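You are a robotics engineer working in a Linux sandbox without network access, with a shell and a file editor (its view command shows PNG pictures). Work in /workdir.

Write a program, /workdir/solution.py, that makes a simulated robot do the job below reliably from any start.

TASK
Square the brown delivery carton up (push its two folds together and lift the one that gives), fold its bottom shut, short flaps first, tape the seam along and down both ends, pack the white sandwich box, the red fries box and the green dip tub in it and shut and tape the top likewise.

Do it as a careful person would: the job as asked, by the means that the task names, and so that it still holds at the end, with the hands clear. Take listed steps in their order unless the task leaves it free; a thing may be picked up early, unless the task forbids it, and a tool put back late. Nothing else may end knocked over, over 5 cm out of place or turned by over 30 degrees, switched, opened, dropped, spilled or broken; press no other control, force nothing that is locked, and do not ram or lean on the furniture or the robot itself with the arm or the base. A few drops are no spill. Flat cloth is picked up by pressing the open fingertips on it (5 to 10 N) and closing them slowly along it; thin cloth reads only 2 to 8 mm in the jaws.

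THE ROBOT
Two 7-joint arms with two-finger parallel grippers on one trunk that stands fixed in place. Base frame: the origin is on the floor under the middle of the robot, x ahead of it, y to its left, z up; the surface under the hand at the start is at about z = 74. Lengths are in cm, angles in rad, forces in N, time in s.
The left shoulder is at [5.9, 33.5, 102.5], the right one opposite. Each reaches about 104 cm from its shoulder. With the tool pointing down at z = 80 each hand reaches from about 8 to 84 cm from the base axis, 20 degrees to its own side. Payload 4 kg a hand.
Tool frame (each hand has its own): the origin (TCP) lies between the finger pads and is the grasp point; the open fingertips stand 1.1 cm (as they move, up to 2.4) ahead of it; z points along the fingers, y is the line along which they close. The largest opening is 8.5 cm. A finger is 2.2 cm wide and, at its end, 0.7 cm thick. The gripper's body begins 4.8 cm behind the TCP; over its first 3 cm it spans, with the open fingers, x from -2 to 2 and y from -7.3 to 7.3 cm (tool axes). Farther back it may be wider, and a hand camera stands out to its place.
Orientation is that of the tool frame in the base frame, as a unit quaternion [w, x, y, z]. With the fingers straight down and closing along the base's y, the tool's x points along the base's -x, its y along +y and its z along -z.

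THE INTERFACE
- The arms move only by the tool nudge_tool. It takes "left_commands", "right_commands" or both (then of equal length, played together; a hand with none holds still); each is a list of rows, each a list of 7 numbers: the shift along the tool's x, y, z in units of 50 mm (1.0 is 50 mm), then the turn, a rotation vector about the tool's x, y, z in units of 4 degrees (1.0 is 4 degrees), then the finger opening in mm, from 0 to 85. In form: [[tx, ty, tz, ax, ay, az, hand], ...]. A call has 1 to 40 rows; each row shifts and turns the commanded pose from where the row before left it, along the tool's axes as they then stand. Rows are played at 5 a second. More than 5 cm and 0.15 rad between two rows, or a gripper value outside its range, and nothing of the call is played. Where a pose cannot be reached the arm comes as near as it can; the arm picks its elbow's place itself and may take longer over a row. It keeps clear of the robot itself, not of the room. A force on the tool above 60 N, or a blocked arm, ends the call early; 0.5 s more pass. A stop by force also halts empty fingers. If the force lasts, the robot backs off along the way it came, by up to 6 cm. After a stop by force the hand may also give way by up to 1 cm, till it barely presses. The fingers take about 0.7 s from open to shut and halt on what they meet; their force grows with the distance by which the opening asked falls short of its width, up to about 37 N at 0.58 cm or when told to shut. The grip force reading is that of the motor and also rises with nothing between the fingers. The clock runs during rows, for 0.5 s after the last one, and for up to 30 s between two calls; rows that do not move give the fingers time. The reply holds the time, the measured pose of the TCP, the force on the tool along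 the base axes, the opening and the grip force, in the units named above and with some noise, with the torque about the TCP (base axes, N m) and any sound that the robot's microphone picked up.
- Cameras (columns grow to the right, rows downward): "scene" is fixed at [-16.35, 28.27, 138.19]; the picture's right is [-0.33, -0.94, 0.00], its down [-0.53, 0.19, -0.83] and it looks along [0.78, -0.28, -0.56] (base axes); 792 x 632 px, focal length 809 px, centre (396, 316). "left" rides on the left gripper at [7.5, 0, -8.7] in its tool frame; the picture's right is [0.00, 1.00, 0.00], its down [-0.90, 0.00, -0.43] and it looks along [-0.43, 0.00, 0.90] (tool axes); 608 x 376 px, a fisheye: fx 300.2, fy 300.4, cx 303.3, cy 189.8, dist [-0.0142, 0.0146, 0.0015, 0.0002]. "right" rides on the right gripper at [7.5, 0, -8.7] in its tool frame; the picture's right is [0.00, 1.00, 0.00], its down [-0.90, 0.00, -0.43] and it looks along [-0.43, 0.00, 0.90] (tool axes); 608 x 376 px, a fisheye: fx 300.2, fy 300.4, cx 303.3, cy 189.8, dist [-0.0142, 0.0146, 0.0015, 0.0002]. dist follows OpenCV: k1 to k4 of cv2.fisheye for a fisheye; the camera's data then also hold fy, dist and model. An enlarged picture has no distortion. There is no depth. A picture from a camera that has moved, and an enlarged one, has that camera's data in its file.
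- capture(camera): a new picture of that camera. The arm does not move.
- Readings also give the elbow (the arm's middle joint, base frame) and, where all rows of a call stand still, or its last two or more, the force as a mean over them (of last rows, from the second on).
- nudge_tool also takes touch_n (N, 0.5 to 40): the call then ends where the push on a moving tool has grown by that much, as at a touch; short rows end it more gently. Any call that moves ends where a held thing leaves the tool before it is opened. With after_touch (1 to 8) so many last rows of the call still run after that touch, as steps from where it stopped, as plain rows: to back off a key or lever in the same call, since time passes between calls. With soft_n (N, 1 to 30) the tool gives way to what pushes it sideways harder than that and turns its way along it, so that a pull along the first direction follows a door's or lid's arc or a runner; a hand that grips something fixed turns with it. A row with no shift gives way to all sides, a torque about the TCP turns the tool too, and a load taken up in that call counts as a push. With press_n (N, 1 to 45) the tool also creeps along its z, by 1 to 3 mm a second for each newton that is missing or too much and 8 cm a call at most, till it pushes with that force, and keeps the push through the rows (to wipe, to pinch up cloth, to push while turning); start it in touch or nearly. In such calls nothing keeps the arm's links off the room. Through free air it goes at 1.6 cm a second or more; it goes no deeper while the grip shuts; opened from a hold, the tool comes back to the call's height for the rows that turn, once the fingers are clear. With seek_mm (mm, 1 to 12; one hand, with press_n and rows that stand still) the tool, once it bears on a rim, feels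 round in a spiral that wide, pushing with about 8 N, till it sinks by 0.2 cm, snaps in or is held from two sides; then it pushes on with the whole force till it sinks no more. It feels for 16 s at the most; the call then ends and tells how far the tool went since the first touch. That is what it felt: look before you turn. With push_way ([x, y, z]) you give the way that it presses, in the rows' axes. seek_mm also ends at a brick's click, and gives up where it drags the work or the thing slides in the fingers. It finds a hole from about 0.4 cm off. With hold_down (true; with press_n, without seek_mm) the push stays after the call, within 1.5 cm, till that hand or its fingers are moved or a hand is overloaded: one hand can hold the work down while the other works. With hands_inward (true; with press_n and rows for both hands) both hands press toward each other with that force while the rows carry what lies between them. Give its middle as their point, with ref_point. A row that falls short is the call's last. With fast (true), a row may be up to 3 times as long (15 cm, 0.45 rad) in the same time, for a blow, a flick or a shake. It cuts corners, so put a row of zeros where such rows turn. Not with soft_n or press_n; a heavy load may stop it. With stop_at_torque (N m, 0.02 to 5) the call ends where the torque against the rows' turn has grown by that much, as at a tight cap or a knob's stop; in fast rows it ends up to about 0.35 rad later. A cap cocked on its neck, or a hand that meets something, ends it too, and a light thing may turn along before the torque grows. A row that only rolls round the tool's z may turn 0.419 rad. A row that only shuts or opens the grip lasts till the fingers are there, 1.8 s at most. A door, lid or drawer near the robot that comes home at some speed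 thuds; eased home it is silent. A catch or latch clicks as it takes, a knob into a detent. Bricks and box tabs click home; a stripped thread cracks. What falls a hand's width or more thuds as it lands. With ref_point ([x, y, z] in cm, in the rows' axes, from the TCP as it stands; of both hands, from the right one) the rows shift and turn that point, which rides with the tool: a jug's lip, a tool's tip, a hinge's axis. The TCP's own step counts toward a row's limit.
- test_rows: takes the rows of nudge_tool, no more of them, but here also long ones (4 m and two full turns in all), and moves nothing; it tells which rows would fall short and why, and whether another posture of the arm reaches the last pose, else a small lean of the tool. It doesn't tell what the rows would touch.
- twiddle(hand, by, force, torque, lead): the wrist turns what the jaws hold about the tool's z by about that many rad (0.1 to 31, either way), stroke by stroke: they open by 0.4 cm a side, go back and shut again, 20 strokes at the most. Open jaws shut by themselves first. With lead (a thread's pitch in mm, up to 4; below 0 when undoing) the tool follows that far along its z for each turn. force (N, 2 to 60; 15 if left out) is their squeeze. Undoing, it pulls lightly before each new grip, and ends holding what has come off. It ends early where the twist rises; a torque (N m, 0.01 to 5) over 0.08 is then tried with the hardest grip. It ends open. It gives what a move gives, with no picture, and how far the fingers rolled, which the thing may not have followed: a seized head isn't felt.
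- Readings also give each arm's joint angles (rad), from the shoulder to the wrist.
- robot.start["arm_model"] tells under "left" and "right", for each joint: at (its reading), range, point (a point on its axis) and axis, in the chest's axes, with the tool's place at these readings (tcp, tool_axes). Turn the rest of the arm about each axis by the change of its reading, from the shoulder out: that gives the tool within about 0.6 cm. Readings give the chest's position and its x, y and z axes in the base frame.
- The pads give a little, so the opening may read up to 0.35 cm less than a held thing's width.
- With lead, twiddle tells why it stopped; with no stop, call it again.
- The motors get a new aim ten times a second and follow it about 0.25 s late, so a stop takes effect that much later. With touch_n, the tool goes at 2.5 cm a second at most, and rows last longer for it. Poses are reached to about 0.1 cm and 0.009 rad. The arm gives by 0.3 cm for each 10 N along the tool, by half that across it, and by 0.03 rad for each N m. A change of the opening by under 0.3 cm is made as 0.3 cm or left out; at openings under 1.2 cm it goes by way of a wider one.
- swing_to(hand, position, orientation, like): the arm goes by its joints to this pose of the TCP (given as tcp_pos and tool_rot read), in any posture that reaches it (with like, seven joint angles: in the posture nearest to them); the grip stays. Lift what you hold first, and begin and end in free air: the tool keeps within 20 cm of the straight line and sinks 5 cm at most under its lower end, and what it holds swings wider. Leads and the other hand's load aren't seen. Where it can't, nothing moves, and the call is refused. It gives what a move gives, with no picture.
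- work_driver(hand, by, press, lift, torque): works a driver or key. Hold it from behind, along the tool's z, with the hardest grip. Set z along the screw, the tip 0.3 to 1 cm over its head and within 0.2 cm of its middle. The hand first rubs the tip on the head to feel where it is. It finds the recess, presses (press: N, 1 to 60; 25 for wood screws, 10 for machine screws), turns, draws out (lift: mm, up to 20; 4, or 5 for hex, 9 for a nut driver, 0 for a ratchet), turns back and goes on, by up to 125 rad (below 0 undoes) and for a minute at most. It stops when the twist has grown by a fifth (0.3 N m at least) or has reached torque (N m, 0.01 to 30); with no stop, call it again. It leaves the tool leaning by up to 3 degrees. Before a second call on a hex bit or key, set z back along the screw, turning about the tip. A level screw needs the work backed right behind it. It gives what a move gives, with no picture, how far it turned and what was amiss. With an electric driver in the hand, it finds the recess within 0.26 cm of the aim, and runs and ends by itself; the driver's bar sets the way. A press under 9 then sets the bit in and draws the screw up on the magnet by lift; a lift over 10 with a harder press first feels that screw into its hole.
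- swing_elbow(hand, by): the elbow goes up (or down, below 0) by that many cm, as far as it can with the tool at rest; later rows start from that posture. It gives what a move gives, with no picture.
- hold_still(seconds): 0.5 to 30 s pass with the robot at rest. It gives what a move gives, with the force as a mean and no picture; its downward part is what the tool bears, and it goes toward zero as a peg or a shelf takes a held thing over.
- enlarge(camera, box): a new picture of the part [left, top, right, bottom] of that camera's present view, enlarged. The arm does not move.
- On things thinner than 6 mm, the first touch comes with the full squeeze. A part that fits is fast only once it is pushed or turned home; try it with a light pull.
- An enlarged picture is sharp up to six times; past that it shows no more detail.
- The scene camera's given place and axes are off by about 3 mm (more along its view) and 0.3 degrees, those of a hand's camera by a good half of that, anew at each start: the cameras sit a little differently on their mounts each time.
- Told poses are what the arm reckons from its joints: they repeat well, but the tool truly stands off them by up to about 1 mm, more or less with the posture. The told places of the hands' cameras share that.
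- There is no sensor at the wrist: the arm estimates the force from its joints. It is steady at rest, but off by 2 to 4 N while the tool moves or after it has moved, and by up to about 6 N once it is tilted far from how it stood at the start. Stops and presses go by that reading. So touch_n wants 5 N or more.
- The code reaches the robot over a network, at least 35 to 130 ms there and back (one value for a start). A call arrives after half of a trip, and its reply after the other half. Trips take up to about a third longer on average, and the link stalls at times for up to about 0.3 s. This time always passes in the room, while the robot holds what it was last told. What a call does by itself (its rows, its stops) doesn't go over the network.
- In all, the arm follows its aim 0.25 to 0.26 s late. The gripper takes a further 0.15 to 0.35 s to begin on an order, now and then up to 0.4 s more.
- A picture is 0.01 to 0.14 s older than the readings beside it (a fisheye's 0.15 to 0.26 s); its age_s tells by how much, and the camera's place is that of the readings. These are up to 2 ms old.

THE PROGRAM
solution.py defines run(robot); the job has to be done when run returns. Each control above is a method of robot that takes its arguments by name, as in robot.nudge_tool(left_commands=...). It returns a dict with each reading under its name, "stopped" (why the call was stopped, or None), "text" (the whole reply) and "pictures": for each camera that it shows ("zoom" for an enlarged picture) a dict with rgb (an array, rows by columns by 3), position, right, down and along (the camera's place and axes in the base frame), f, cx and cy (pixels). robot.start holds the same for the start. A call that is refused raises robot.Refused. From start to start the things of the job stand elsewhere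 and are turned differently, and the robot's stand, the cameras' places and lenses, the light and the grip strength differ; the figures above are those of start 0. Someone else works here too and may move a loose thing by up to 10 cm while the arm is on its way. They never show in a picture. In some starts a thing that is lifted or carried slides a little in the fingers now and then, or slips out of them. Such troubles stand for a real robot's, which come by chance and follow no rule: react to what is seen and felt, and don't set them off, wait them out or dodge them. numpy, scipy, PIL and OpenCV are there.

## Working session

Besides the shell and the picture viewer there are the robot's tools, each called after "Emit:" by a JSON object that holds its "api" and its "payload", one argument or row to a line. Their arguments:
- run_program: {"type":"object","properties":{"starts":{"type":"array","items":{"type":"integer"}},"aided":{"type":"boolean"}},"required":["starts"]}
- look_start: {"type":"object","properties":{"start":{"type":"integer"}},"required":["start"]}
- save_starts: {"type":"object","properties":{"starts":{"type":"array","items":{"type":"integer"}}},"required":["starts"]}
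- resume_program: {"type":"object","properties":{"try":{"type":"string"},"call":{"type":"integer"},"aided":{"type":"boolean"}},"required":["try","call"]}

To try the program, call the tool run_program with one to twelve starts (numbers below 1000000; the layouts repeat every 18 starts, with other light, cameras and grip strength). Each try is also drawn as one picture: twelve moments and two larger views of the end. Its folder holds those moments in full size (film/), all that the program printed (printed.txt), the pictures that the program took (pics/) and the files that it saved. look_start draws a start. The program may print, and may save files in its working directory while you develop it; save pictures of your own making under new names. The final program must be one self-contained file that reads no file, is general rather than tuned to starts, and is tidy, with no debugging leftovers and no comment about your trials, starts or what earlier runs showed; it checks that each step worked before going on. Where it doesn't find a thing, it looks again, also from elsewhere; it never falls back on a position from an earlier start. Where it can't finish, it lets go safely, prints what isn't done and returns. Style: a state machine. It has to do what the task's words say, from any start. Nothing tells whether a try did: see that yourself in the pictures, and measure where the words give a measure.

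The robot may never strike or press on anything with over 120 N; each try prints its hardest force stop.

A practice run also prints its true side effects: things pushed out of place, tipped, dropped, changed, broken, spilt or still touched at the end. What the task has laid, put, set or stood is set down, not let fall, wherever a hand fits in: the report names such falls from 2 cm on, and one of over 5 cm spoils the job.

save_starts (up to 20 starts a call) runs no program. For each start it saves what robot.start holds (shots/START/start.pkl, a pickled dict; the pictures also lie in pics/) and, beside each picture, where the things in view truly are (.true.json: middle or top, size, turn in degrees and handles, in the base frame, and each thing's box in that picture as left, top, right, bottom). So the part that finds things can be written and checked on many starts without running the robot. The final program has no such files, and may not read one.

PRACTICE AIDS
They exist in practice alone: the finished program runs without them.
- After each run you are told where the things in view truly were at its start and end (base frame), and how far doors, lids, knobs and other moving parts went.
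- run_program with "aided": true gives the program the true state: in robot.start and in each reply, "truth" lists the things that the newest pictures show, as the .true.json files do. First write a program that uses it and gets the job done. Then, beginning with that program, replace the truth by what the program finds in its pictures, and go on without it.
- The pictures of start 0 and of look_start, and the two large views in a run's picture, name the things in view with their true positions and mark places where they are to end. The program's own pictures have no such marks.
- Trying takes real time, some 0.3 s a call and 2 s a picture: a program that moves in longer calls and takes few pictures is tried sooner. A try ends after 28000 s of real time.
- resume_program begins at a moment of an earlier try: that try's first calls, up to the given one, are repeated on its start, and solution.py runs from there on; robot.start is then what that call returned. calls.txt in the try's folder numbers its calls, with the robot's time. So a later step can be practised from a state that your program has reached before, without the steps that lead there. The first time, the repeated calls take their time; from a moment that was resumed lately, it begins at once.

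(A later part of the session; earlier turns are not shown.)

```bash
cd /workdir && cat src/10_geometry.py src/20_arms.py
```

```text
"""Square a flat carton, tape its bottom, turn it over, pack it and tape its top.

Lengths are in cm, angles in degrees, finger openings in mm. The carton's own axes are x along its
length (to the robot's right), y away from the robot and z up from the table.
"""
from collections import Counter, namedtuple
from itertools import product

import cv2
import numpy as np
from scipy.spatial.transform import Rotation

X, Y, Z = np.eye(3)
HANDS = ('left', 'right')
SIDE = {'left': -1, 'right': 1}
SHOULDER = {'left': np.array([5.9, 33.5, 102.5]), 'right': np.array([5.9, -33.5, 102.5])}
TABLE = 74.0
WRIST = 31.0                    # from the TCP back to the wrist's centre
REACH = 70.0                    # from the shoulder to the wrist's centre

HALF_LENGTH, HALF_WIDTH = 12.4, 8.9     # the carton, outside
HALF_WALL, FLAP = 5.05, 8.5
MIDDLE = (8.9, 13.6, 8.9, 5.3)  # height of the walls' middle after 0 to 3 quarter turns
LYING, BOTTOM_UP, ON_ITS_SIDE, UPRIGHT = range(4)
FLOOR = 0.8                     # of the carton, inside
BOARD = 1.2                     # thickness of the board under the food
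FLAT = 2                        # angle between the walls of the flat carton

CARTON, GUN, SANDWICH, FRIES, TUB = 'carton', 'tape gun', 'sandwich box', 'fries box', 'dip tub'
SIZE = {SANDWICH: (13.5, 5.6, 4.3), FRIES: (10.5, 5.4, 4.0), TUB: (5.2, 5.2, 3.8)}
STOWAGE = {SANDWICH: (-4.0, -4.0), FRIES: (3.8, 2.0), TUB: (8.3, 8.3)}    # x when lowered and when let go

# The tape gun as it lies: origin at the roll's middle, x from the handle to the nose, z up.
GUN_HEIGHT = 3.0
GUN_GRIP = np.array([-10.0, -2.8, 0.0])
ROLLER, ROLLER_RADIUS = np.array([10.5, -6.0, 0.0]), 1.2


# The carton's quarter turns, the angle between its walls, and how far its upper flaps are folded in.
Shape = namedtuple('Shape', 'turns shear short near far', defaults=[90, 0, 0, 0])


class Trouble(Exception):
    """A step did not work."""


# ---------------------------------------------------------------------------------------- geometry

def vec(x, y, z):
    return np.array([x, y, z], float)


def unit(v):
    return v / np.linalg.norm(v)


def cos_sin(angle):
    return np.cos(np.radians(angle)), np.sin(np.radians(angle))


def heading(v):
    return np.degrees(np.arctan2(v[1], v[0]))


def wrap(angle, period=360):
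    return (angle + period / 2) % period - period / 2


def rot(axis, angle):
    return Rotation.from_rotvec(unit(axis) * np.radians(angle)).as_matrix()


def turn_between(first, second):
    """Rotation vector (rad), in the axes of the first orientation, that leads to the second."""
    return Rotation.from_matrix(first.T @ second).as_rotvec()


def aimed(along, camera):
    """Tool axes with the fingers along one direction and the camera toward another."""
    z = unit(along)
    x = unit(camera - (camera @ z) * z)
    return np.column_stack([x, np.cross(z, x), z])


def excess(value):
    return np.maximum(value, 0)


def outside(points, half_x, half_y):
    """Distance of points, given in a rectangle's axes, from its outline; below 0 inside."""
    dx, dy = np.abs(points[..., 0]) - half_x, np.abs(points[..., 1]) - half_y
    return np.hypot(excess(dx), excess(dy)) + np.minimum(np.maximum(dx, dy), 0)


class Pose(namedtuple('Pose', 'p R grip', defaults=[None])):
    """A place and axes, with the finger opening if they are a tool's."""

    @staticmethod
    def on_table(x, y, yaw, height=0.0):
        return Pose(vec(x, y, TABLE + height), rot(Z, yaw))

    @property
    def yaw(self):
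        return heading(self.R[:, 0])

    @property
    def wrist(self):
        return self.p - WRIST * self.R[:, 2]

    def __matmul__(self, other):
        return Pose(self.point(other.p), self.R @ other.R, other.grip)

    def inverse(self):
        return Pose(-self.R.T @ self.p, self.R.T)

    def point(self, local):
        return self.p + np.asarray(local) @ self.R.T

    def local(self, point):
        return (point - self.p) @ self.R

    def moved(self, shift):
        return self._replace(p=self.p + shift)

    def opened(self, grip):
        return self._replace(grip=grip)

    def toward(self, other, share):
        turn = Rotation.from_rotvec(share * turn_between(self.R, other.R)).as_matrix()
        return Pose(self.p + share * (other.p - self.p), self.R @ turn, other.grip)

    def gap(self, other):
        """Distance and angle to another pose."""
        return np.linalg.norm(other.p - self.p), np.degrees(np.linalg.norm(turn_between(self.R, other.R)))


def stretch(hand, pose):
    return np.linalg.norm(pose.wrist - SHOULDER[hand])


def within_reach(hand, pose, reach=REACH - 3):
    """The pose, drawn level toward the shoulder as far as the arm needs."""
    arm = pose.wrist - SHOULDER[hand]
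    level = np.hypot(arm[0], arm[1])
    spare = np.sqrt(max(reach ** 2 - arm[2] ** 2, 900))
    return pose.moved(-excess(level - spare) / level * vec(arm[0], arm[1], 0))
# -------------------------------------------------------------------------------------------- arms

class Arms:
    """Moves the hands through absolute poses and keeps the newest readings."""

    def __init__(self, robot):
        self.robot = robot
        self.reading = robot.start
        self.aim = {hand: self.pose(hand).opened(min(85.0, 10 * self.width(hand))) for hand in HANDS}
        self.carrying = dict.fromkeys(HANDS)
        self.heard = ''

    def pose(self, hand):
        w, x, y, z = self.reading[hand + '_tool_rot']
        return Pose(np.array(self.reading[hand + '_tcp_pos'], float), Rotation.from_quat([x, y, z, w]).as_matrix())

    def force(self, hand):
        return np.array(self.reading[hand + '_ft_force'], float)

    def width(self, hand):
        return self.reading[hand + '_width']

    def lag(self, hand):
        """How far a load keeps the tool from its aim."""
        return self.pose(hand).p - self.aim[hand].p

    def spread(self, box):
        """How far the carton keeps the hands apart."""
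        return (self.lag('right') - self.lag('left')) @ box.R[:, 0]

    def squeeze(self, box):
        """The mean force with which the hands push the carton's ends together."""
        return (self.force('right') - self.force('left')) @ box.R[:, 0] / 2

    def balls(self):
        """Centres and radii of balls that cover both arms."""
        balls = []
        for hand in HANDS:
            tool, elbow, half = self.pose(hand), np.array(self.reading[hand + '_elbow']), self.width(hand) / 2
            links = [(SHOULDER[hand], elbow, 6.5), (elbow, tool.wrist, 6.0), (tool.wrist, tool.point(-12 * Z), 5.0)]
            parts = [(vec(-3, 0, -10), vec(8, 0, -10), 3.0), (vec(5.5, -3, -16), vec(5.5, 3, -16), 3.2)]
            for side in (-1, 1):
                pad, knuckle = vec(0, side * (half + 0.6), -2), vec(0, side * (4.2 + 0.35 * half), -6)
                parts += [(pad + 3.4 * Z, pad, 1.5), (pad - Z, knuckle, 2.2), (knuckle, -9 * Z, 2.6), (pad - Z, -8 * Z, 2.0)]
            for a, b, radius in links + [(tool.point(a), tool.point(b), radius) for a, b, radius in parts]:
                balls += [(centre, radius) for centre in np.linspace(a, b, 2 + int(1.3 * np.linalg.norm(b - a) / radius))]
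        return balls

    def held_balls(self):
        """The same for what the hands carry."""
        balls = []
        for hand, thing in self.carrying.items():
            if thing == GUN:
                gun = self.pose(hand) @ gun_grip().inverse()
                balls += [(gun.point(vec(x, -2.8, 0)), 2.5) for x in range(-18, -5, 2)]
                balls += [(gun.p, 7.0), (gun.point(vec(6, -3, 0)), 4.5), (gun.point(ROLLER), 4.0)]
        return balls

    def settle(self, *hands):
        """Take the measured poses for the aims."""
        for hand in hands:
            self.aim[hand] = self.pose(hand).opened(self.aim[hand].grip)

    def wait(self, seconds):
        self.reading = self.robot.hold_still(seconds=seconds)

    def move(self, step=3.0, turn=8.0, hold=0, touch=None, **ways):
        """Lead hands through a pose or a list of poses each. Tells whether a touch ended the move."""
        rows = self._rows({hand: [way] if isinstance(way, Pose) else way for hand, way in ways.items()}, step, turn)
        rows += rows[-1:] * hold
        self.heard = ''
        while rows:
            batch, rows = rows[:40], rows[40:]
            stop = self._play(batch, touch)
            if stop and 'left the tool' not in stop:
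                if touch and 'touch' in stop:
                    return True
                raise Trouble(f'an arm was stopped: {stop}')
            for hand, thing in self.carrying.items():
                if thing and (self.width(hand) < 1.0 or stop and hand in stop):
                    self.carrying[hand] = None
                    raise Trouble(f'the {thing} slipped out of the fingers')
            if stop:
                rows = batch[self._nearest(batch) + 1:] + rows
            if rows and any(self.aim[hand].gap(goal)[0] > 4.9 or self.aim[hand].gap(goal)[1] > 8.5
                            for hand, goal in rows[0].items()):
                rows[:1] = self._rows({hand: [goal] for hand, goal in rows[0].items()}, step, turn)
        return False

    def shift(self, step=3.0, **shifts):
        self.move(step=step, **{hand: self.aim[hand].moved(shift) for hand, shift in shifts.items()})

    def set_fingers(self, hand, opening):
        self.move(hold=3, **{hand: self.aim[hand].opened(opening)})

    def travel(self, rise=0.0, **goals):
        """Go through free air, over an arc that high, and come to rest."""
        self.move(step=4.0, hold=2, **{hand: self._sweep(hand, goal, rise) for hand, goal in goals.items()})
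        for hand, goal in goals.items():
            distance, angle = self.pose(hand).gap(goal)
            if distance > 1.2 or angle > 5:
                self._swing(hand, goal)
        self.settle(*goals)

    def _sweep(self, hand, goal, rise):
        """Poses on the way to the goal that keep the wrist's last joint away from its ends."""
        def split(pose):
            axis = np.cross(-Z, pose.R[:, 2])
            tilt = axis / (np.linalg.norm(axis) + 1e-9) * np.arccos(np.clip(-pose.R[2, 2], -1, 1))
            spin = heading(Rotation.from_rotvec(-tilt).apply(pose.R[:, 0]))
            return tilt, spin, heading(pose.wrist - SHOULDER[hand])

        start = self.aim[hand]
        joints = self.reading[hand + '_joint angles']
        (tilt0, spin0, arm0), (tilt1, spin1, arm1) = split(start), split(goal)
        rolled = arm0 + np.degrees(joints[4] + joints[6])
        spin0, spin1 = rolled + wrap(spin0 - rolled), arm1 + wrap(spin1 - arm1)
        way = []
        for share in np.linspace(0, 1, 7)[1:-1]:
            tilt = Rotation.from_rotvec(tilt0 + share * (tilt1 - tilt0)).as_matrix()
            axes = tilt @ rot(Z, spin0 + share * (spin1 - spin0)) @ aimed(-Z, X)
            place = start.p + share * (goal.p - start.p) + rise * np.sin(np.pi * share) * Z
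            way.append(within_reach(hand, Pose(place, axes, goal.grip), REACH - 1))
        return way + [goal]

    def _swing(self, hand, goal):
        x, y, z, w = Rotation.from_matrix(goal.R).as_quat()
        usual = [-np.radians(heading(goal.wrist - SHOULDER[hand])), 0.7, 0.0, 1.4, 0.0, 0.9, 0.0]
        self.reading = self.robot.swing_to(hand=hand, position=goal.p.tolist(), orientation=[w, x, y, z], like=usual)
        if self.pose(hand).gap(goal)[0] > 1.5:
            raise Trouble(f'the {hand} arm does not get there')

    def _rows(self, ways, step, turn):
        """The ways cut into steps that the robot accepts, the same number for each hand."""
        rows, last = [], {hand: self.aim[hand] for hand in ways}
        for index in range(max(map(len, ways.values()))):
            goals = {hand: way[min(index, len(way) - 1)] for hand, way in ways.items()}
            goals = {hand: goal.opened(last[hand].grip) if goal.grip is None else goal for hand, goal in goals.items()}
            need = max(max(np.array(last[hand].gap(goal)) / (step, turn)) for hand, goal in goals.items())
            count = max(1, int(np.ceil(need - 1e-6)))
            rows += [{hand: last[hand].toward(goal, k / count) for hand, goal in goals.items()}
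                     for k in range(1, count + 1)]
            last = goals
        return rows

    def _nearest(self, rows):
        return int(np.argmin([sum(self.pose(hand).gap(goal)[0] for hand, goal in row.items()) for row in rows]))

    def _play(self, rows, touch):
        order = {'touch_n': touch} if touch else {}
        for hand in rows[0]:
            commands = order[hand + '_commands'] = []
            for row in rows:
                last, self.aim[hand] = self.aim[hand], row[hand]
                turn = turn_between(last.R, row[hand].R) / np.radians(4)
                commands.append([*map(float, (*last.local(row[hand].p) / 5, *turn, row[hand].grip))])
        self.reading = self.robot.nudge_tool(**order)
        text, stop = self.reading['text'], self.reading['stopped']
        self.heard += ' '.join(line for line in text.splitlines() if line.startswith('heard'))
        self.settle(*(hand for hand in HANDS if f'{hand} hand out of reach' in text))
        if stop:
            self.settle(*(HANDS if 'measured one' in stop else rows[0]))
        return stop
```

```bash
cd /workdir && cat src/30_eyes.py src/40_poses.py
```

```text
# ------------------------------------------------------------------------------ models of the things
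# A model maps a colour to the convex solids that show it; a solid is an array of points on its edges.

def prism(outline, depth, cuts=3):
    """The solid that a polygon sweeps along a vector."""
    ring = np.concatenate([np.linspace(a, b, cuts, endpoint=False) for a, b in zip(outline, np.roll(outline, -1, 0))])
    return np.concatenate([ring, ring + depth])


def block(length, width, low, high, middle=(0, 0)):
    corners = [vec(middle[0] + i * length / 2, middle[1] + j * width / 2, low) for i, j in ((1, 1), (-1, 1), (-1, -1), (1, -1))]
    return prism(np.array(corners), (high - low) * Z)


def drum(*rims):
    """A round solid from pairs of radius and height."""
    return np.array([vec(r * c, r * s, z) for r, z in rims for c, s in map(cos_sin, range(0, 360, 15))])


def carton_model(shape):
    c, s = cos_sin(shape.shear)
    top = vec(17 * c, 0, 0.4 + 17 * s)
    folds = [vec(-12.2, 0, -8.7), vec(12.2, 0, -8.7), vec(12.2, 0, -8.7) + top, vec(-12.2, 0, -8.7) + top]
    near, far = (shape.near, shape.far) if shape.turns == BOTTOM_UP else (shape.far, shape.near)
    upper = (near, shape.short, far, shape.short)
    ends = {-1: upper if shape.turns <= BOTTOM_UP else (90,) * 4, 1: upper if shape.turns == UPRIGHT else (0,) * 4}
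    panels = []
    for index, (a, b) in enumerate(zip(folds, folds[1:] + folds[:1])):
        along = unit(b - a)
        inward = np.cross(along, Y)
        rim = HALF_WALL * Y
        panels.append(prism(np.array([a - rim, b - rim, b + rim, a + rim]) - 0.2 * inward, 0.4 * inward, 6))
        for end, angles in ends.items():
            c, s = cos_sin(angles[index])
            reach, normal = FLAP * (c * end * Y + s * inward), c * inward - s * end * Y
            p, q = a + end * rim + 0.5 * along, b + end * rim - 0.5 * along
            panels.append(prism(np.array([p, q, q + reach, p + reach]) - 0.2 * normal, 0.4 * normal, 6))
    stance = Pose(MIDDLE[shape.turns] * Z, rot(X, -90 * shape.turns))
    return {'brown': [stance.point(panel) for panel in panels]}


MODELS = {GUN: {'red': [block(13, 2.2, -1.4, 1.4, (-12.5, -2.8)), drum((3.6, 2.5))], 'warm': [drum((5.4, -2.4), (5.4, 2.4))]},
          SANDWICH: {'print': [block(10.6, 3.4, 4.3, 4.3)], 'pale': [block(13, 5.2, 4.3, 4.3)]},
          FRIES: {'red': [block(10.5, 5.4, 0, 4.0)]},
          TUB: {'green': [drum((2.1, 0), (2.6, 3.4), (2.6, 3.8))]}}


# ------------------------------------------------------------------------------------------ seeing

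def filled(mask):
    """The convex hulls of a mask's patches."""
    mask = cv2.morphologyEx(mask.astype(np.uint8), cv2.MORPH_CLOSE, np.ones((3, 3), np.uint8))
    for outline in cv2.findContours(mask, cv2.RETR_EXTERNAL, cv2.CHAIN_APPROX_SIMPLE)[0]:
        cv2.fillConvexPoly(mask, cv2.convexHull(outline), 1)
    return mask > 0


def colour_maps(rgb, scale):
    """For each of the things' colours a map, 1 where it shows and -1 where not; scale is in pixels a cm."""
    image = cv2.GaussianBlur(rgb.astype(np.float32), (0, 0), 0.8)
    high, low = image.max(2), image.min(2)
    grey = (high - low < 0.24 * high) & (high > 70) & (high < 245)
    cast = np.median(image[grey] / image[grey].mean(1, keepdims=True), 0) if grey.sum() > 2000 else np.ones(3)
    burnt = np.clip((image - 240) / 12, 0, 1).max(2, keepdims=True)
    r, g, b = np.moveaxis(np.log((image + 6) / (cast + burnt * (1 - cast))), 2, 0)
    redness, yellowness = r - g, g - b
    brown = (yellowness > np.where(g > np.log(252), 0.07, 0.17)) & (redness > -0.04) & (redness < 1.1 * yellowness + 0.05)
    red = (redness > 0.3) & (redness > 2 * yellowness)
    green = (redness < -0.15) & (yellowness > 0.12)
    square = np.ones((9, 9), np.uint8)
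    paper = cv2.morphologyEx(np.dstack([r, g, b]), cv2.MORPH_CLOSE, square)
    pale = (np.ptp(paper, axis=2) < 0.3) & (paper.min(2) > np.log(0.5 * np.percentile(low, 90) + 6))
    stain = (paper[..., 1] - g + paper[..., 2] - b) / 2 - 1.2 * (paper[..., 0] - r)
    coloured = cv2.morphologyEx((red | brown).astype(np.uint8), cv2.MORPH_OPEN, square[:6, :6])
    pale &= cv2.dilate(coloured, square[:5, :5]) == 0
    density = cv2.GaussianBlur(np.clip(stain - 0.008, 0, 0.08) * pale, (0, 0), 1.3 * scale)
    peak = cv2.dilate(density, np.ones((int(5 * scale) | 1,) * 2, np.uint8))
    masks = {'brown': brown, 'warm': brown | red, 'red': filled(red), 'green': filled(green), 'pale': pale}
    maps = {colour: mask.astype(np.float32) * 2 - 1 for colour, mask in masks.items()}
    return {**maps, 'print': np.clip(4 * density / np.maximum(peak, 0.007) - 1.7, -1, 1).astype(np.float32)}


class View:
    """A picture without lens distortion, and for each colour a map: 1 seen, -1 not there, 0 hidden."""

    def __init__(self, picture, arms):
        axes = np.column_stack([picture['right'], picture['down'], picture['along']])
        self.camera = Pose(np.array(picture['position'], float), axes)
        self.rgb, self.f = np.ascontiguousarray(picture['rgb']), picture['f']
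        self.centre, self.weight = np.array([picture['cx'], picture['cy']]) - 0.5, 0.4
        lid = self.camera.p[2] - TABLE - 5
        masks = colour_maps(self.rgb, np.clip(self.f * max(-axes[2, 2], 0.6) / max(lid, 1), 4, 20) * 0.8)
        if picture.get('model') == 'fisheye':
            lens = np.array([[self.f, 0, self.centre[0]], [0, picture['fy'], self.centre[1]], [0, 0, 1]])
            self.f, self.centre, self.weight = 260, np.array([400.0, 240.0]), 1.0
            plain = np.array([[260, 0, 400], [0, 260, 240], [0, 0, 1.0]])
            maps = cv2.fisheye.initUndistortRectifyMap(lens, np.array(picture['dist'], float), np.eye(3), plain, (800, 480), cv2.CV_32FC1)
            self.rgb = cv2.remap(self.rgb, *maps, cv2.INTER_LINEAR)
            masks = {colour: cv2.remap(mask, *maps, cv2.INTER_LINEAR) for colour, mask in masks.items()}
        self.size = self.rgb.shape[:2]
        self.robot = self._balls(arms.balls())
        held = self._balls(arms.held_balls())
        self.maps = {colour: np.where(held | self.robot & (mask < 0), 0, mask) for colour, mask in masks.items()}

    def project(self, points):
        """Pixels and depths."""
        local = self.camera.local(points)
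        return self.centre + self.f * local[..., :2] / np.maximum(local[..., 2:], 0.1), local[..., 2]

    def sample(self, image, points):
        pixels = self.project(points)[0].astype(np.float32)
        return cv2.remap(image, pixels.reshape(-1, *pixels.shape[-2:]), None, cv2.INTER_LINEAR).reshape(pixels.shape[:-1])

    def outline(self, solids, pose):
        mask = np.zeros(self.size, np.uint8)
        for solid in solids:
            pixels, depth = self.project(pose.point(solid))
            if np.count_nonzero(depth > 1.5) > 2:
                cv2.fillConvexPoly(mask, cv2.convexHull((16 * pixels[depth > 1.5]).astype(np.int32)), 1, shift=4)
        return mask

    def score(self, model, pose):
        return self.weight * sum(cv2.sumElems(cv2.copyTo(self.maps[colour], self.outline(solids, pose)))[0]
                                 for colour, solids in model.items())

    def _balls(self, balls):
        mask = np.zeros(self.size, np.uint8)
        shell = np.array([unit(vec(*p)) for p in product((-1, 0, 1), repeat=3) if any(p)])
        for centre, radius in balls:
            if self.camera.local(centre)[2] > 2 * radius or np.linalg.norm(centre - self.camera.p) > 16:
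                mask |= self.outline([1.08 * radius * shell], Pose(centre, np.eye(3)))
        return mask > 0


def refine(views, model, pose, step=2.0, finest=0.06):
    """Slide and turn a model on the table till it covers the most of its colours."""
    def score(trial):
        return sum(view.score(model, trial) for view in views)

    radius = max(np.hypot(solid[:, 0], solid[:, 1]).max() for solids in model.values() for solid in solids)
    moves = sorted((m for m in product((-1, 0, 1), repeat=3) if 0 < np.abs(m).sum() < 3), key=lambda m: np.abs(m).sum())
    best = score(pose)
    for _ in range(200):
        for x, y, turn in moves:
            trial = pose @ Pose(vec(x, y, 0) * step, rot(Z, 80 * turn * step / radius))
            value = score(trial)
            if value > best:
                best, pose = value, trial
                break
        else:
            step /= 2
            if step < finest:
                break
    return pose, best


def agreement(views, model, pose):
    """Share of the model's outline that has its colours, share of the rim round it that has not, pixels seen."""
    totals = np.zeros((len(model), 4))
    for view, (index, (colour, solids)) in product(views, enumerate(model.items())):
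        inner, evidence = view.outline(solids, pose), view.maps[colour]
        rim = cv2.dilate(inner, np.ones((15, 15), np.uint8)) > cv2.dilate(inner, np.ones((7, 7), np.uint8))
        totals[index] += [view.weight * np.count_nonzero(sign * evidence[part] > 0.1) for part in (inner > 0, rim) for sign in (1, -1)]
    hits, misses, spilt, clear = totals.T
    return (hits / (hits + misses + 1)).min(), clear[0] / (spilt[0] + clear[0] + 1), hits[0]


def search(views, model, middle, radius, yaws, spacing, keep=6):
    """The best few places on a grid round the middle, judged by points inside the model."""
    span = np.arange(-radius, radius + 0.01, spacing)
    grid = middle + np.stack(np.meshgrid(span, span, [0.0]), -1)[:, :, 0]
    rng = np.random.default_rng(0)
    points = {colour: np.concatenate([rng.dirichlet(np.full(len(solid), 2 / len(solid)), 36 // len(solids) + 1) @ solid for solid in solids])
              for colour, solids in model.items()}
    colour, inner = next(iter(points.items()))
    near = np.max([view.sample(view.maps[colour], grid + inner[:, 2].mean() * Z) for view in views], 0)
    places = grid[cv2.dilate(near, np.ones((5, 5), np.uint8)) > 0][:30000]
    if not len(places):
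        return []
    scores = np.array([sum(view.sample(view.maps[colour], places[:, None] + inner @ rot(Z, yaw).T).sum(1)
                           for view in views for colour, inner in points.items()) for yaw in yaws])
    found = []
    while len(found) < keep and np.isfinite(scores.max()):
        turn, index = np.unravel_index(scores.argmax(), scores.shape)
        found.append(Pose(places[index], rot(Z, yaws[turn])))
        scores[:, np.linalg.norm(places - places[index], axis=1) < 5] = -np.inf
    return found


def best_fit(views, model, starts):
    """The fit from any of the starting places that the pictures bear out best, and its agreement."""
    def merit(pose):
        inner, rim, pixels = agreement(views, model, pose)
        return (inner + rim) * min(1, pixels / 150) + 0.03 * np.log(pixels + 1)

    pose = max((refine(views, model, start, 1.0, 0.3)[0] for start in starts), key=merit)
    pose = refine(views, model, pose, 0.4)[0]
    return pose, agreement(views, model, pose)


class Eyes:
    """Finds the things in the three cameras' pictures."""

    def __init__(self, robot, arms):
        self.robot, self.arms = robot, arms
        self.views, self.taken = {}, None
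        self.strayed = False

    def look(self):
        """The views of the moment. A camera behind the tape gun shows nothing else."""
        if self.taken is not self.arms.reading:
            self.views, self.taken = {}, self.arms.reading
        self.strayed = False
        cameras = [name for name in ('scene', *HANDS) if self.arms.carrying.get(name) != GUN]
        for name in cameras:
            if name not in self.views:
                self.views[name] = View(self.robot.capture(camera=name)['pictures'][name], self.arms)
        return [self.views[name] for name in cameras]

    def find(self, model, middle, radius, yaws, spacing, guess=None):
        """Where a model fits, or None; a guess that fits well saves the search."""
        views = self.look()
        if guess:
            pose, (inner, rim, pixels) = best_fit(views, model, [guess])
            if inner > 0.85 and rim > 0.8 and pixels > 1000:
                return pose
        starts = search(views, model, middle, radius, yaws, spacing) + [guess] * bool(guess)
        if starts:
            pose, (inner, rim, pixels) = best_fit(views, model, starts)
            if inner > 0.68 and rim > 0.65 and pixels > 150:
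                return pose
        return None

    def survey(self):
        """All the things that are in view."""
        middle, found = vec(65, -10, TABLE), {}
        found[CARTON] = self.find(carton_model(Shape(LYING, FLAT)), middle, 45, np.arange(-150, 10, 10), 2.5)
        found[GUN] = self.find(MODELS[GUN], middle + GUN_HEIGHT * Z, 70, np.arange(-80, 120, 10), 1.2)
        for name in (FRIES, TUB, SANDWICH):
            near = found.get(FRIES)
            found[name] = self.find(MODELS[name], near.p if near else middle + BOARD * Z, 22 if near else 70,
                                    [0] if name == TUB else np.arange(0, 180, 20), 1.2)
        return {name: pose for name, pose in found.items() if pose}

    def table_edge(self, flat):
        """The table's near edge, as a pose whose y leads onto the table."""
        views = self.look()
        brightness = [np.log(cv2.GaussianBlur(view.rgb.max(2).astype(np.float32), (0, 0), 1) + 8) for view in views]
        depths = np.arange(-32, -9, 0.25)
        strip = np.stack(np.meshgrid(np.arange(-40.0, 40), depths, [0.0]), -1)[:, :, 0]
        options = []
        for turn in range(-24, 25):
            frame, steps = flat @ Pose(0 * X, rot(Z, turn)), 0
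            for view, image in zip(views, brightness):
                seen = np.abs(view.sample(view.maps['brown'], frame.point(strip))) > 0.99
                values = view.sample(image, frame.point(strip))
                steps = steps + (np.clip(values[6:] - values[:-6], -0.4, 0.6) * seen[6:] * seen[:-6]).sum(1)
            steps = np.convolve(steps, np.ones(5), 'same')
            options.append((steps.max(), frame @ Pose(depths[steps.argmax() + 3] * Y, np.eye(3))))
        return max(options, key=lambda option: option[0])[1]

    def carton(self, guess, shape):
        return self.find(carton_model(shape), guess.p, 14, guess.yaw + np.arange(-30, 31, 10), 2.0, guess)

    def likeliest(self, box, shapes):
        views = self.look()
        return max(shapes, key=lambda shape: refine(views, carton_model(shape), box, 2.0, 0.2)[1])

    def gun(self, guess):
        return self.find(MODELS[GUN], guess.p, 15, guess.yaw + np.arange(-60, 61, 10), 1.0, guess)

    def food(self, name, guess):
        yaws = guess.yaw + np.arange(-90, 90, 15) if name != TUB else [guess.yaw]
        return self.find(MODELS[name], guess.p, 15, yaws, 1.0, guess)

    def inside(self, name, box):
        return True
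# ---------------------------------------------------------------- tool poses, in the carton's axes

def fingertips(axes, point, corner):
    """Shut fingers with one corner or edge of their end at the point."""
    return Pose(point - axes @ vec(1.1 * corner[0], 0.7 * corner[1], 2.3), axes, 0)


def pushing(axes, point, push):
    """Shut fingers with the part of their end that leads a push at the point."""
    return fingertips(axes, point, np.clip(8 * push @ axes, -1, 1))


def at_fold(side, x, z, lean, tilt=25):
    """A fingertip's corner against the left (-1) or right (1) end of the carton as it is squared."""
    return fingertips(rot(X, tilt) @ rot(Y, side * lean) @ aimed(-Z, Y), vec(x, 0, z), (-1, -side))


def fold_posture(flat):
    """Lean and tilt with which the right hand reaches the flat's right fold."""
    postures = [(10, 25), (10, 35), (10, 45), (6, 45), (2, 45), (-3, 45), (-3, 52)]
    return next((p for p in postures if stretch('right', flat @ at_fold(1, 31, 4, *p)) < REACH - 1), postures[-1])


def turner(middle, roll, gap):
    """Both left fingertips on the left wall, the hand rolled toward the robot about the carton's length."""
    c, s = cos_sin(55)
    inward = rot(X, roll) @ -Z
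    axes = aimed(c * X + s * inward, -X)
    return Pose(middle - (HALF_LENGTH + gap) * X - axes @ vec(-1.1, 0, 1.87), axes, 60)


def pivot(middle, tilt, gap):
    """One right fingertip's corner on the right wall, for the carton to turn about."""
    axes = rot(X, tilt) @ rot(Y, 28) @ aimed(-Z, X) @ rot(Z, 12)
    return pushing(axes, middle + (HALF_LENGTH + gap) * X, -X)


def pivot_tilt(box, height):
    return next((tilt for tilt in range(25, 55, 5)
                 if stretch('right', box @ pivot((height + 4) * Z, tilt, 3)) < REACH - 3), 55)


def at_short_flap(side, deck, angle):
    """Shut fingers behind a short flap that is folded in by the angle."""
    c, s = cos_sin(angle)
    along, push = vec(-side * s, 0, c), vec(-side * c, 0, -s)
    lean, tilt = np.interp(angle, [0, 60, 130], [12, 18, 12]), np.interp(angle, [0, 90], [28, 17])
    axes = rot(X, tilt) @ rot(Y, side * lean) @ aimed(-Z, side * X)
    return pushing(axes, vec(side * 12.15, 1.2, deck - 0.6) + 6.3 * along - 0.2 * push, push)


def on_short_flaps(deck, height):
    """Open fingers with a tip over each short flap, beside the far wall."""
    axes = rot(X, 12) @ aimed(-Z, Y)
    return Pose(vec(0, 5.7, deck + height) - 1.1 * axes[:, 2], axes, 85)


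def at_long_flap(side, deck, angle, grip, back=0.0):
    """Fingers astride the left end of the near (-1) or far (1) long flap, folded in by the angle."""
    c, s = cos_sin(angle)
    along = vec(0, -side * s, c)
    place = vec(-11.8 - back, side * 8.7, deck - 0.2) + 6.6 * along
    return Pose(place, aimed(X - 0.27 * along, along), grip)


def on_long_flaps(deck, height):
    """Open fingers with a tip over each long flap."""
    axes = rot(Y, -40) @ aimed(-Z, X)
    return Pose(vec(-4, 0, deck + height) - axes @ vec(-1.1, 0, 1.1), axes, 85)


def beside_seam(deck, height):
    """Shut fingers on the far flap, out of the tape gun's way."""
    axes = rot(Z, -32) @ rot(Y, -47) @ aimed(-Z, X)
    return pushing(axes, vec(-6.5, 6.2, deck + height), -Z)


def facing_gun(deck):
    """The left camera level, looking along the seam."""
    return Pose(vec(-13, 0, deck + 13), aimed(X - 0.1 * Z, Z), 85)


def watching(side, deck):
    """A camera on the carton from beyond one of its ends."""
    return Pose(vec(side * 18.5, -4, deck + 6), rot(X, 28) @ rot(Y, side * 18) @ aimed(-Z, side * X))


def overlooking(hand, point, hands):
    """In the base's axes: a camera high over the point; two hands keep apart."""
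    axes = rot(Y, -30) @ aimed(-Z, X)
    return within_reach(hand, Pose(vec(point[0] - 6, point[1] - 14 * SIDE[hand] * (hands - 1), TABLE + 36), axes, 85))


def parked(hand):
    """In the base's axes: a hand out of the other's way."""
    return Pose(vec(42, -48 * SIDE[hand], TABLE + 36), rot(Y, -15) @ aimed(-Z, X))


def taping(x, z, lean):
    """The gun over the seam with its roller at the place, the handle leaning leftward by the angle."""
    axes = rot(Y, -lean) @ np.column_stack([-Z, X, -Y])
    return Pose(vec(x, 0, z) - axes @ ROLLER, axes)


def gun_grip(skew=0.0):
    """The tool on the handle, in the gun's axes."""
    return Pose(GUN_GRIP, rot(Z, skew) @ aimed(X - Z, -X))


def gun_skew(gun):
    """The least skew of the fingers on the handle with which the right arm reaches it."""
    return min(range(-24, 25, 3), key=lambda skew: abs(skew) + 20 * excess(stretch('right', gun @ gun_grip(skew)) - REACH))


def gun_rest(home):
    """The place nearest to the gun's own at which the right arm can lay it down."""
    def cost(place):
        distance, angle = place.gap(home)
        return distance ** 2 + (angle / 6) ** 2 + 30 * excess(stretch('right', place @ gun_grip()) - REACH + 0.5)

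    middle = vec(-3.65, -0.9, 0)
    return min((home @ Pose(middle + vec(x, y, 0) - rot(Z, turn) @ middle, rot(Z, turn))
                for x, y, turn in product(range(-3, 4), range(-3, 4), range(-21, 22, 3))), key=cost)


def food_grip(name, pitch, roll=0.0, skew=0.0):
    """The tool on a piece of food, in its axes: origin under its middle, x along its length."""
    along = 0.0 if name == TUB else min(0.18 * pitch - 2.2, 0.0)
    axes = rot(Z, skew) @ rot(X, roll) @ rot(Y, -pitch) @ aimed(-Z, X)
    return Pose(vec(along, 0, SIZE[name][2] - 0.8), axes)


def key_poses(turns):
    """The poses that stretch the arms most while the carton stands with one of its ends up."""
    deck, middle = MIDDLE[turns] + 5.3, vec(0, 0, MIDDLE[turns])
    poses = [('left', turner(middle, -30, 3)), ('left', at_short_flap(-1, deck, 130)),
             ('left', at_long_flap(1, deck, 0, 0)), ('left', at_long_flap(-1, deck, 0, 0, 7)),
             ('left', on_long_flaps(deck, 8)), ('left', beside_seam(deck, 3)),
             ('right', pivot(middle, 35, 3)), ('right', at_short_flap(1, deck, -20)),
             ('right', on_short_flaps(deck, 8))]
    poses += [('right', taping(x, deck + z, lean) @ gun_grip()) for x, z, lean in ((17, -1, -20), (-14, -5, 58))]
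    if turns == UPRIGHT:
        poses.append(('right', Pose(vec(4, -1, deck + 10), rot(X, 8) @ aimed(-Z, Y))))
    return poses


class Bench:
    """The free part of the table, and the choice of places on it."""

    SPOTS = [vec(-23.5, y, 0) for y in (-3, 1, 5, 9)]   # beside the carton, for handing food on

    def __init__(self, flat, edge, food):
        self.flat, self.edge = flat, edge
        points = np.array([place.p for place in food.values()])
        row = np.linalg.svd(points[:, :2] - points[:, :2].mean(0))[2][0]
        self.board = Pose.on_table(*points[:, :2].mean(0), heading(row))

    def room(self, points):
        """Clearance from the table's edge, from the board and from what stands behind and right of the flat."""
        flat = self.flat.local(points)
        return np.minimum.reduce([self.edge.local(points)[..., 1], outside(self.board.local(points), 14.3, 9.3),
                                  18.5 - flat[..., 1], 31 - flat[..., 0]])

    def squaring_shift(self):
        """How far the flat has to go to the right for the left hand to keep off the board."""
        hand = np.array([vec(x, y, 0) for x in range(-26, -11, 2) for y in (-9, -4, 2)])
        for shift in range(0, 10):
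            if outside(self.board.local(self.flat.point(hand + shift * X)), 14.3, 9.3).min() > 0:
                return shift
        return 10

    def work_place(self, turns, food, with_spot=False):
        """Where the carton stands best for both arms."""
        x, y, yaw = (a.ravel() for a in np.meshgrid(np.arange(40., 80), np.arange(-40., 15), np.arange(-110., -20, 3)))
        c, s = cos_sin(yaw)

        def placed(p):
            return np.stack([x + c * p[0] - s * p[1], y + s * p[0] + c * p[1], np.full_like(x, TABLE + p[2])], -1)

        def tightest(middle, half_x, half_y):
            ring = [middle + vec(i * half_x, j * half_y, 0) for i, j in product((-1, 0, 1), repeat=2) if i or j]
            return np.min([self.room(placed(point)) for point in ring], 0)

        cost = 0.002 * (yaw + 65) ** 2 + 3 * excess(3.5 - tightest(0 * X, HALF_LENGTH, HALF_WIDTH)) ** 2
        for hand, pose in key_poses(turns):
            own, other = (np.linalg.norm(placed(pose.wrist) - SHOULDER[h], axis=1)
                          for h in (HANDS if hand == 'left' else HANDS[::-1]))
            cost += 0.1 * excess(own - 62) ** 2 + 2 * excess(own - 68) ** 2
            cost += 0.3 * excess(34 - own) ** 2 + 0.3 * excess(28 - other) ** 2
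        for place in food.values():
            dx, dy = place.p[0] - x, place.p[1] - y
            distance = outside(np.stack([c * dx + s * dy, c * dy - s * dx], -1), HALF_LENGTH, HALF_WIDTH)
            cost += excess(14 - distance) ** 2
        if with_spot:
            cost += 2 * excess(2.5 - np.max([tightest(spot, 2.8, 6.8) for spot in self.SPOTS], 0)) ** 2
        best = cost.argmin()
        return Pose.on_table(x[best], y[best], yaw[best])

    def spot(self, box):
        """The freest place beside the carton for a piece of food, its length across the carton."""
        ring = np.array([vec(2.8 * i, 6.8 * j, 0) for i, j in product((-1, 0, 1), repeat=2)])
        best = max(self.SPOTS, key=lambda spot: min(self.room(box.point(spot + ring)).min(), 4) - 0.02 * abs(spot[1]))
        return box @ Pose(best, rot(Z, 90))


def awkwardness(hand, tool, box):
    """What a tool pose costs in reach, in roll of the wrist and in nearness to the carton."""
    body = np.array([vec(9.8, 0, -8.4), vec(-5.4, 0, -10), vec(0, 7.4, -5), vec(0, -7.4, -5), vec(-4.5, 0, -18)])
    reach = stretch(hand, tool.moved(2 * Z))
    spin = abs(wrap(tool.yaw - heading(tool.wrist - SHOULDER[hand])))
    crowding = excess(2.5 - outside(box.local(tool.point(body)), HALF_LENGTH, HALF_WIDTH).min())
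    beyond = excess(reach - REACH) + excess(27 - reach) + excess(spin - 145)
    return 0.03 * spin + 8 * crowding + excess(reach - 66) ** 2 / 2 + excess(36 - reach) + (1000 + beyond) * (beyond > 0)


def choose_grip(hand, name, place, box, for_packing):
    """The most upright grip within reach, as the food's place (turned to suit) and the tool on it; or None."""
    if name == TUB:
        turns, pitches, rolls, skews = range(0, 360, 15), [36] if for_packing else [15, 25, 36, 45], [0], [0]
    elif for_packing:
        turns, pitches, rolls, skews = (0, 180), (5, 0, 10, 15), (0, -4, 4, -8, 8), [0]
    else:
        turns, pitches, rolls, skews = (0, 180), range(0, 41, 5), range(-28, 29, 4), (0, -12, 12)
    options = []
    for turn, pitch, roll, skew in product(turns, pitches, rolls, skews):
        turned, grip = place @ Pose(0 * X, rot(Z, turn)), food_grip(name, pitch, roll, skew)
        cost = 0.3 * abs(pitch - 5) + abs(roll) + 0.6 * abs(skew) + awkwardness(hand, turned @ grip, box)
        options.append((cost, turned, grip))
    cost, *choice = min(options, key=lambda option: option[0])
    return choice if cost < 1000 else None
```

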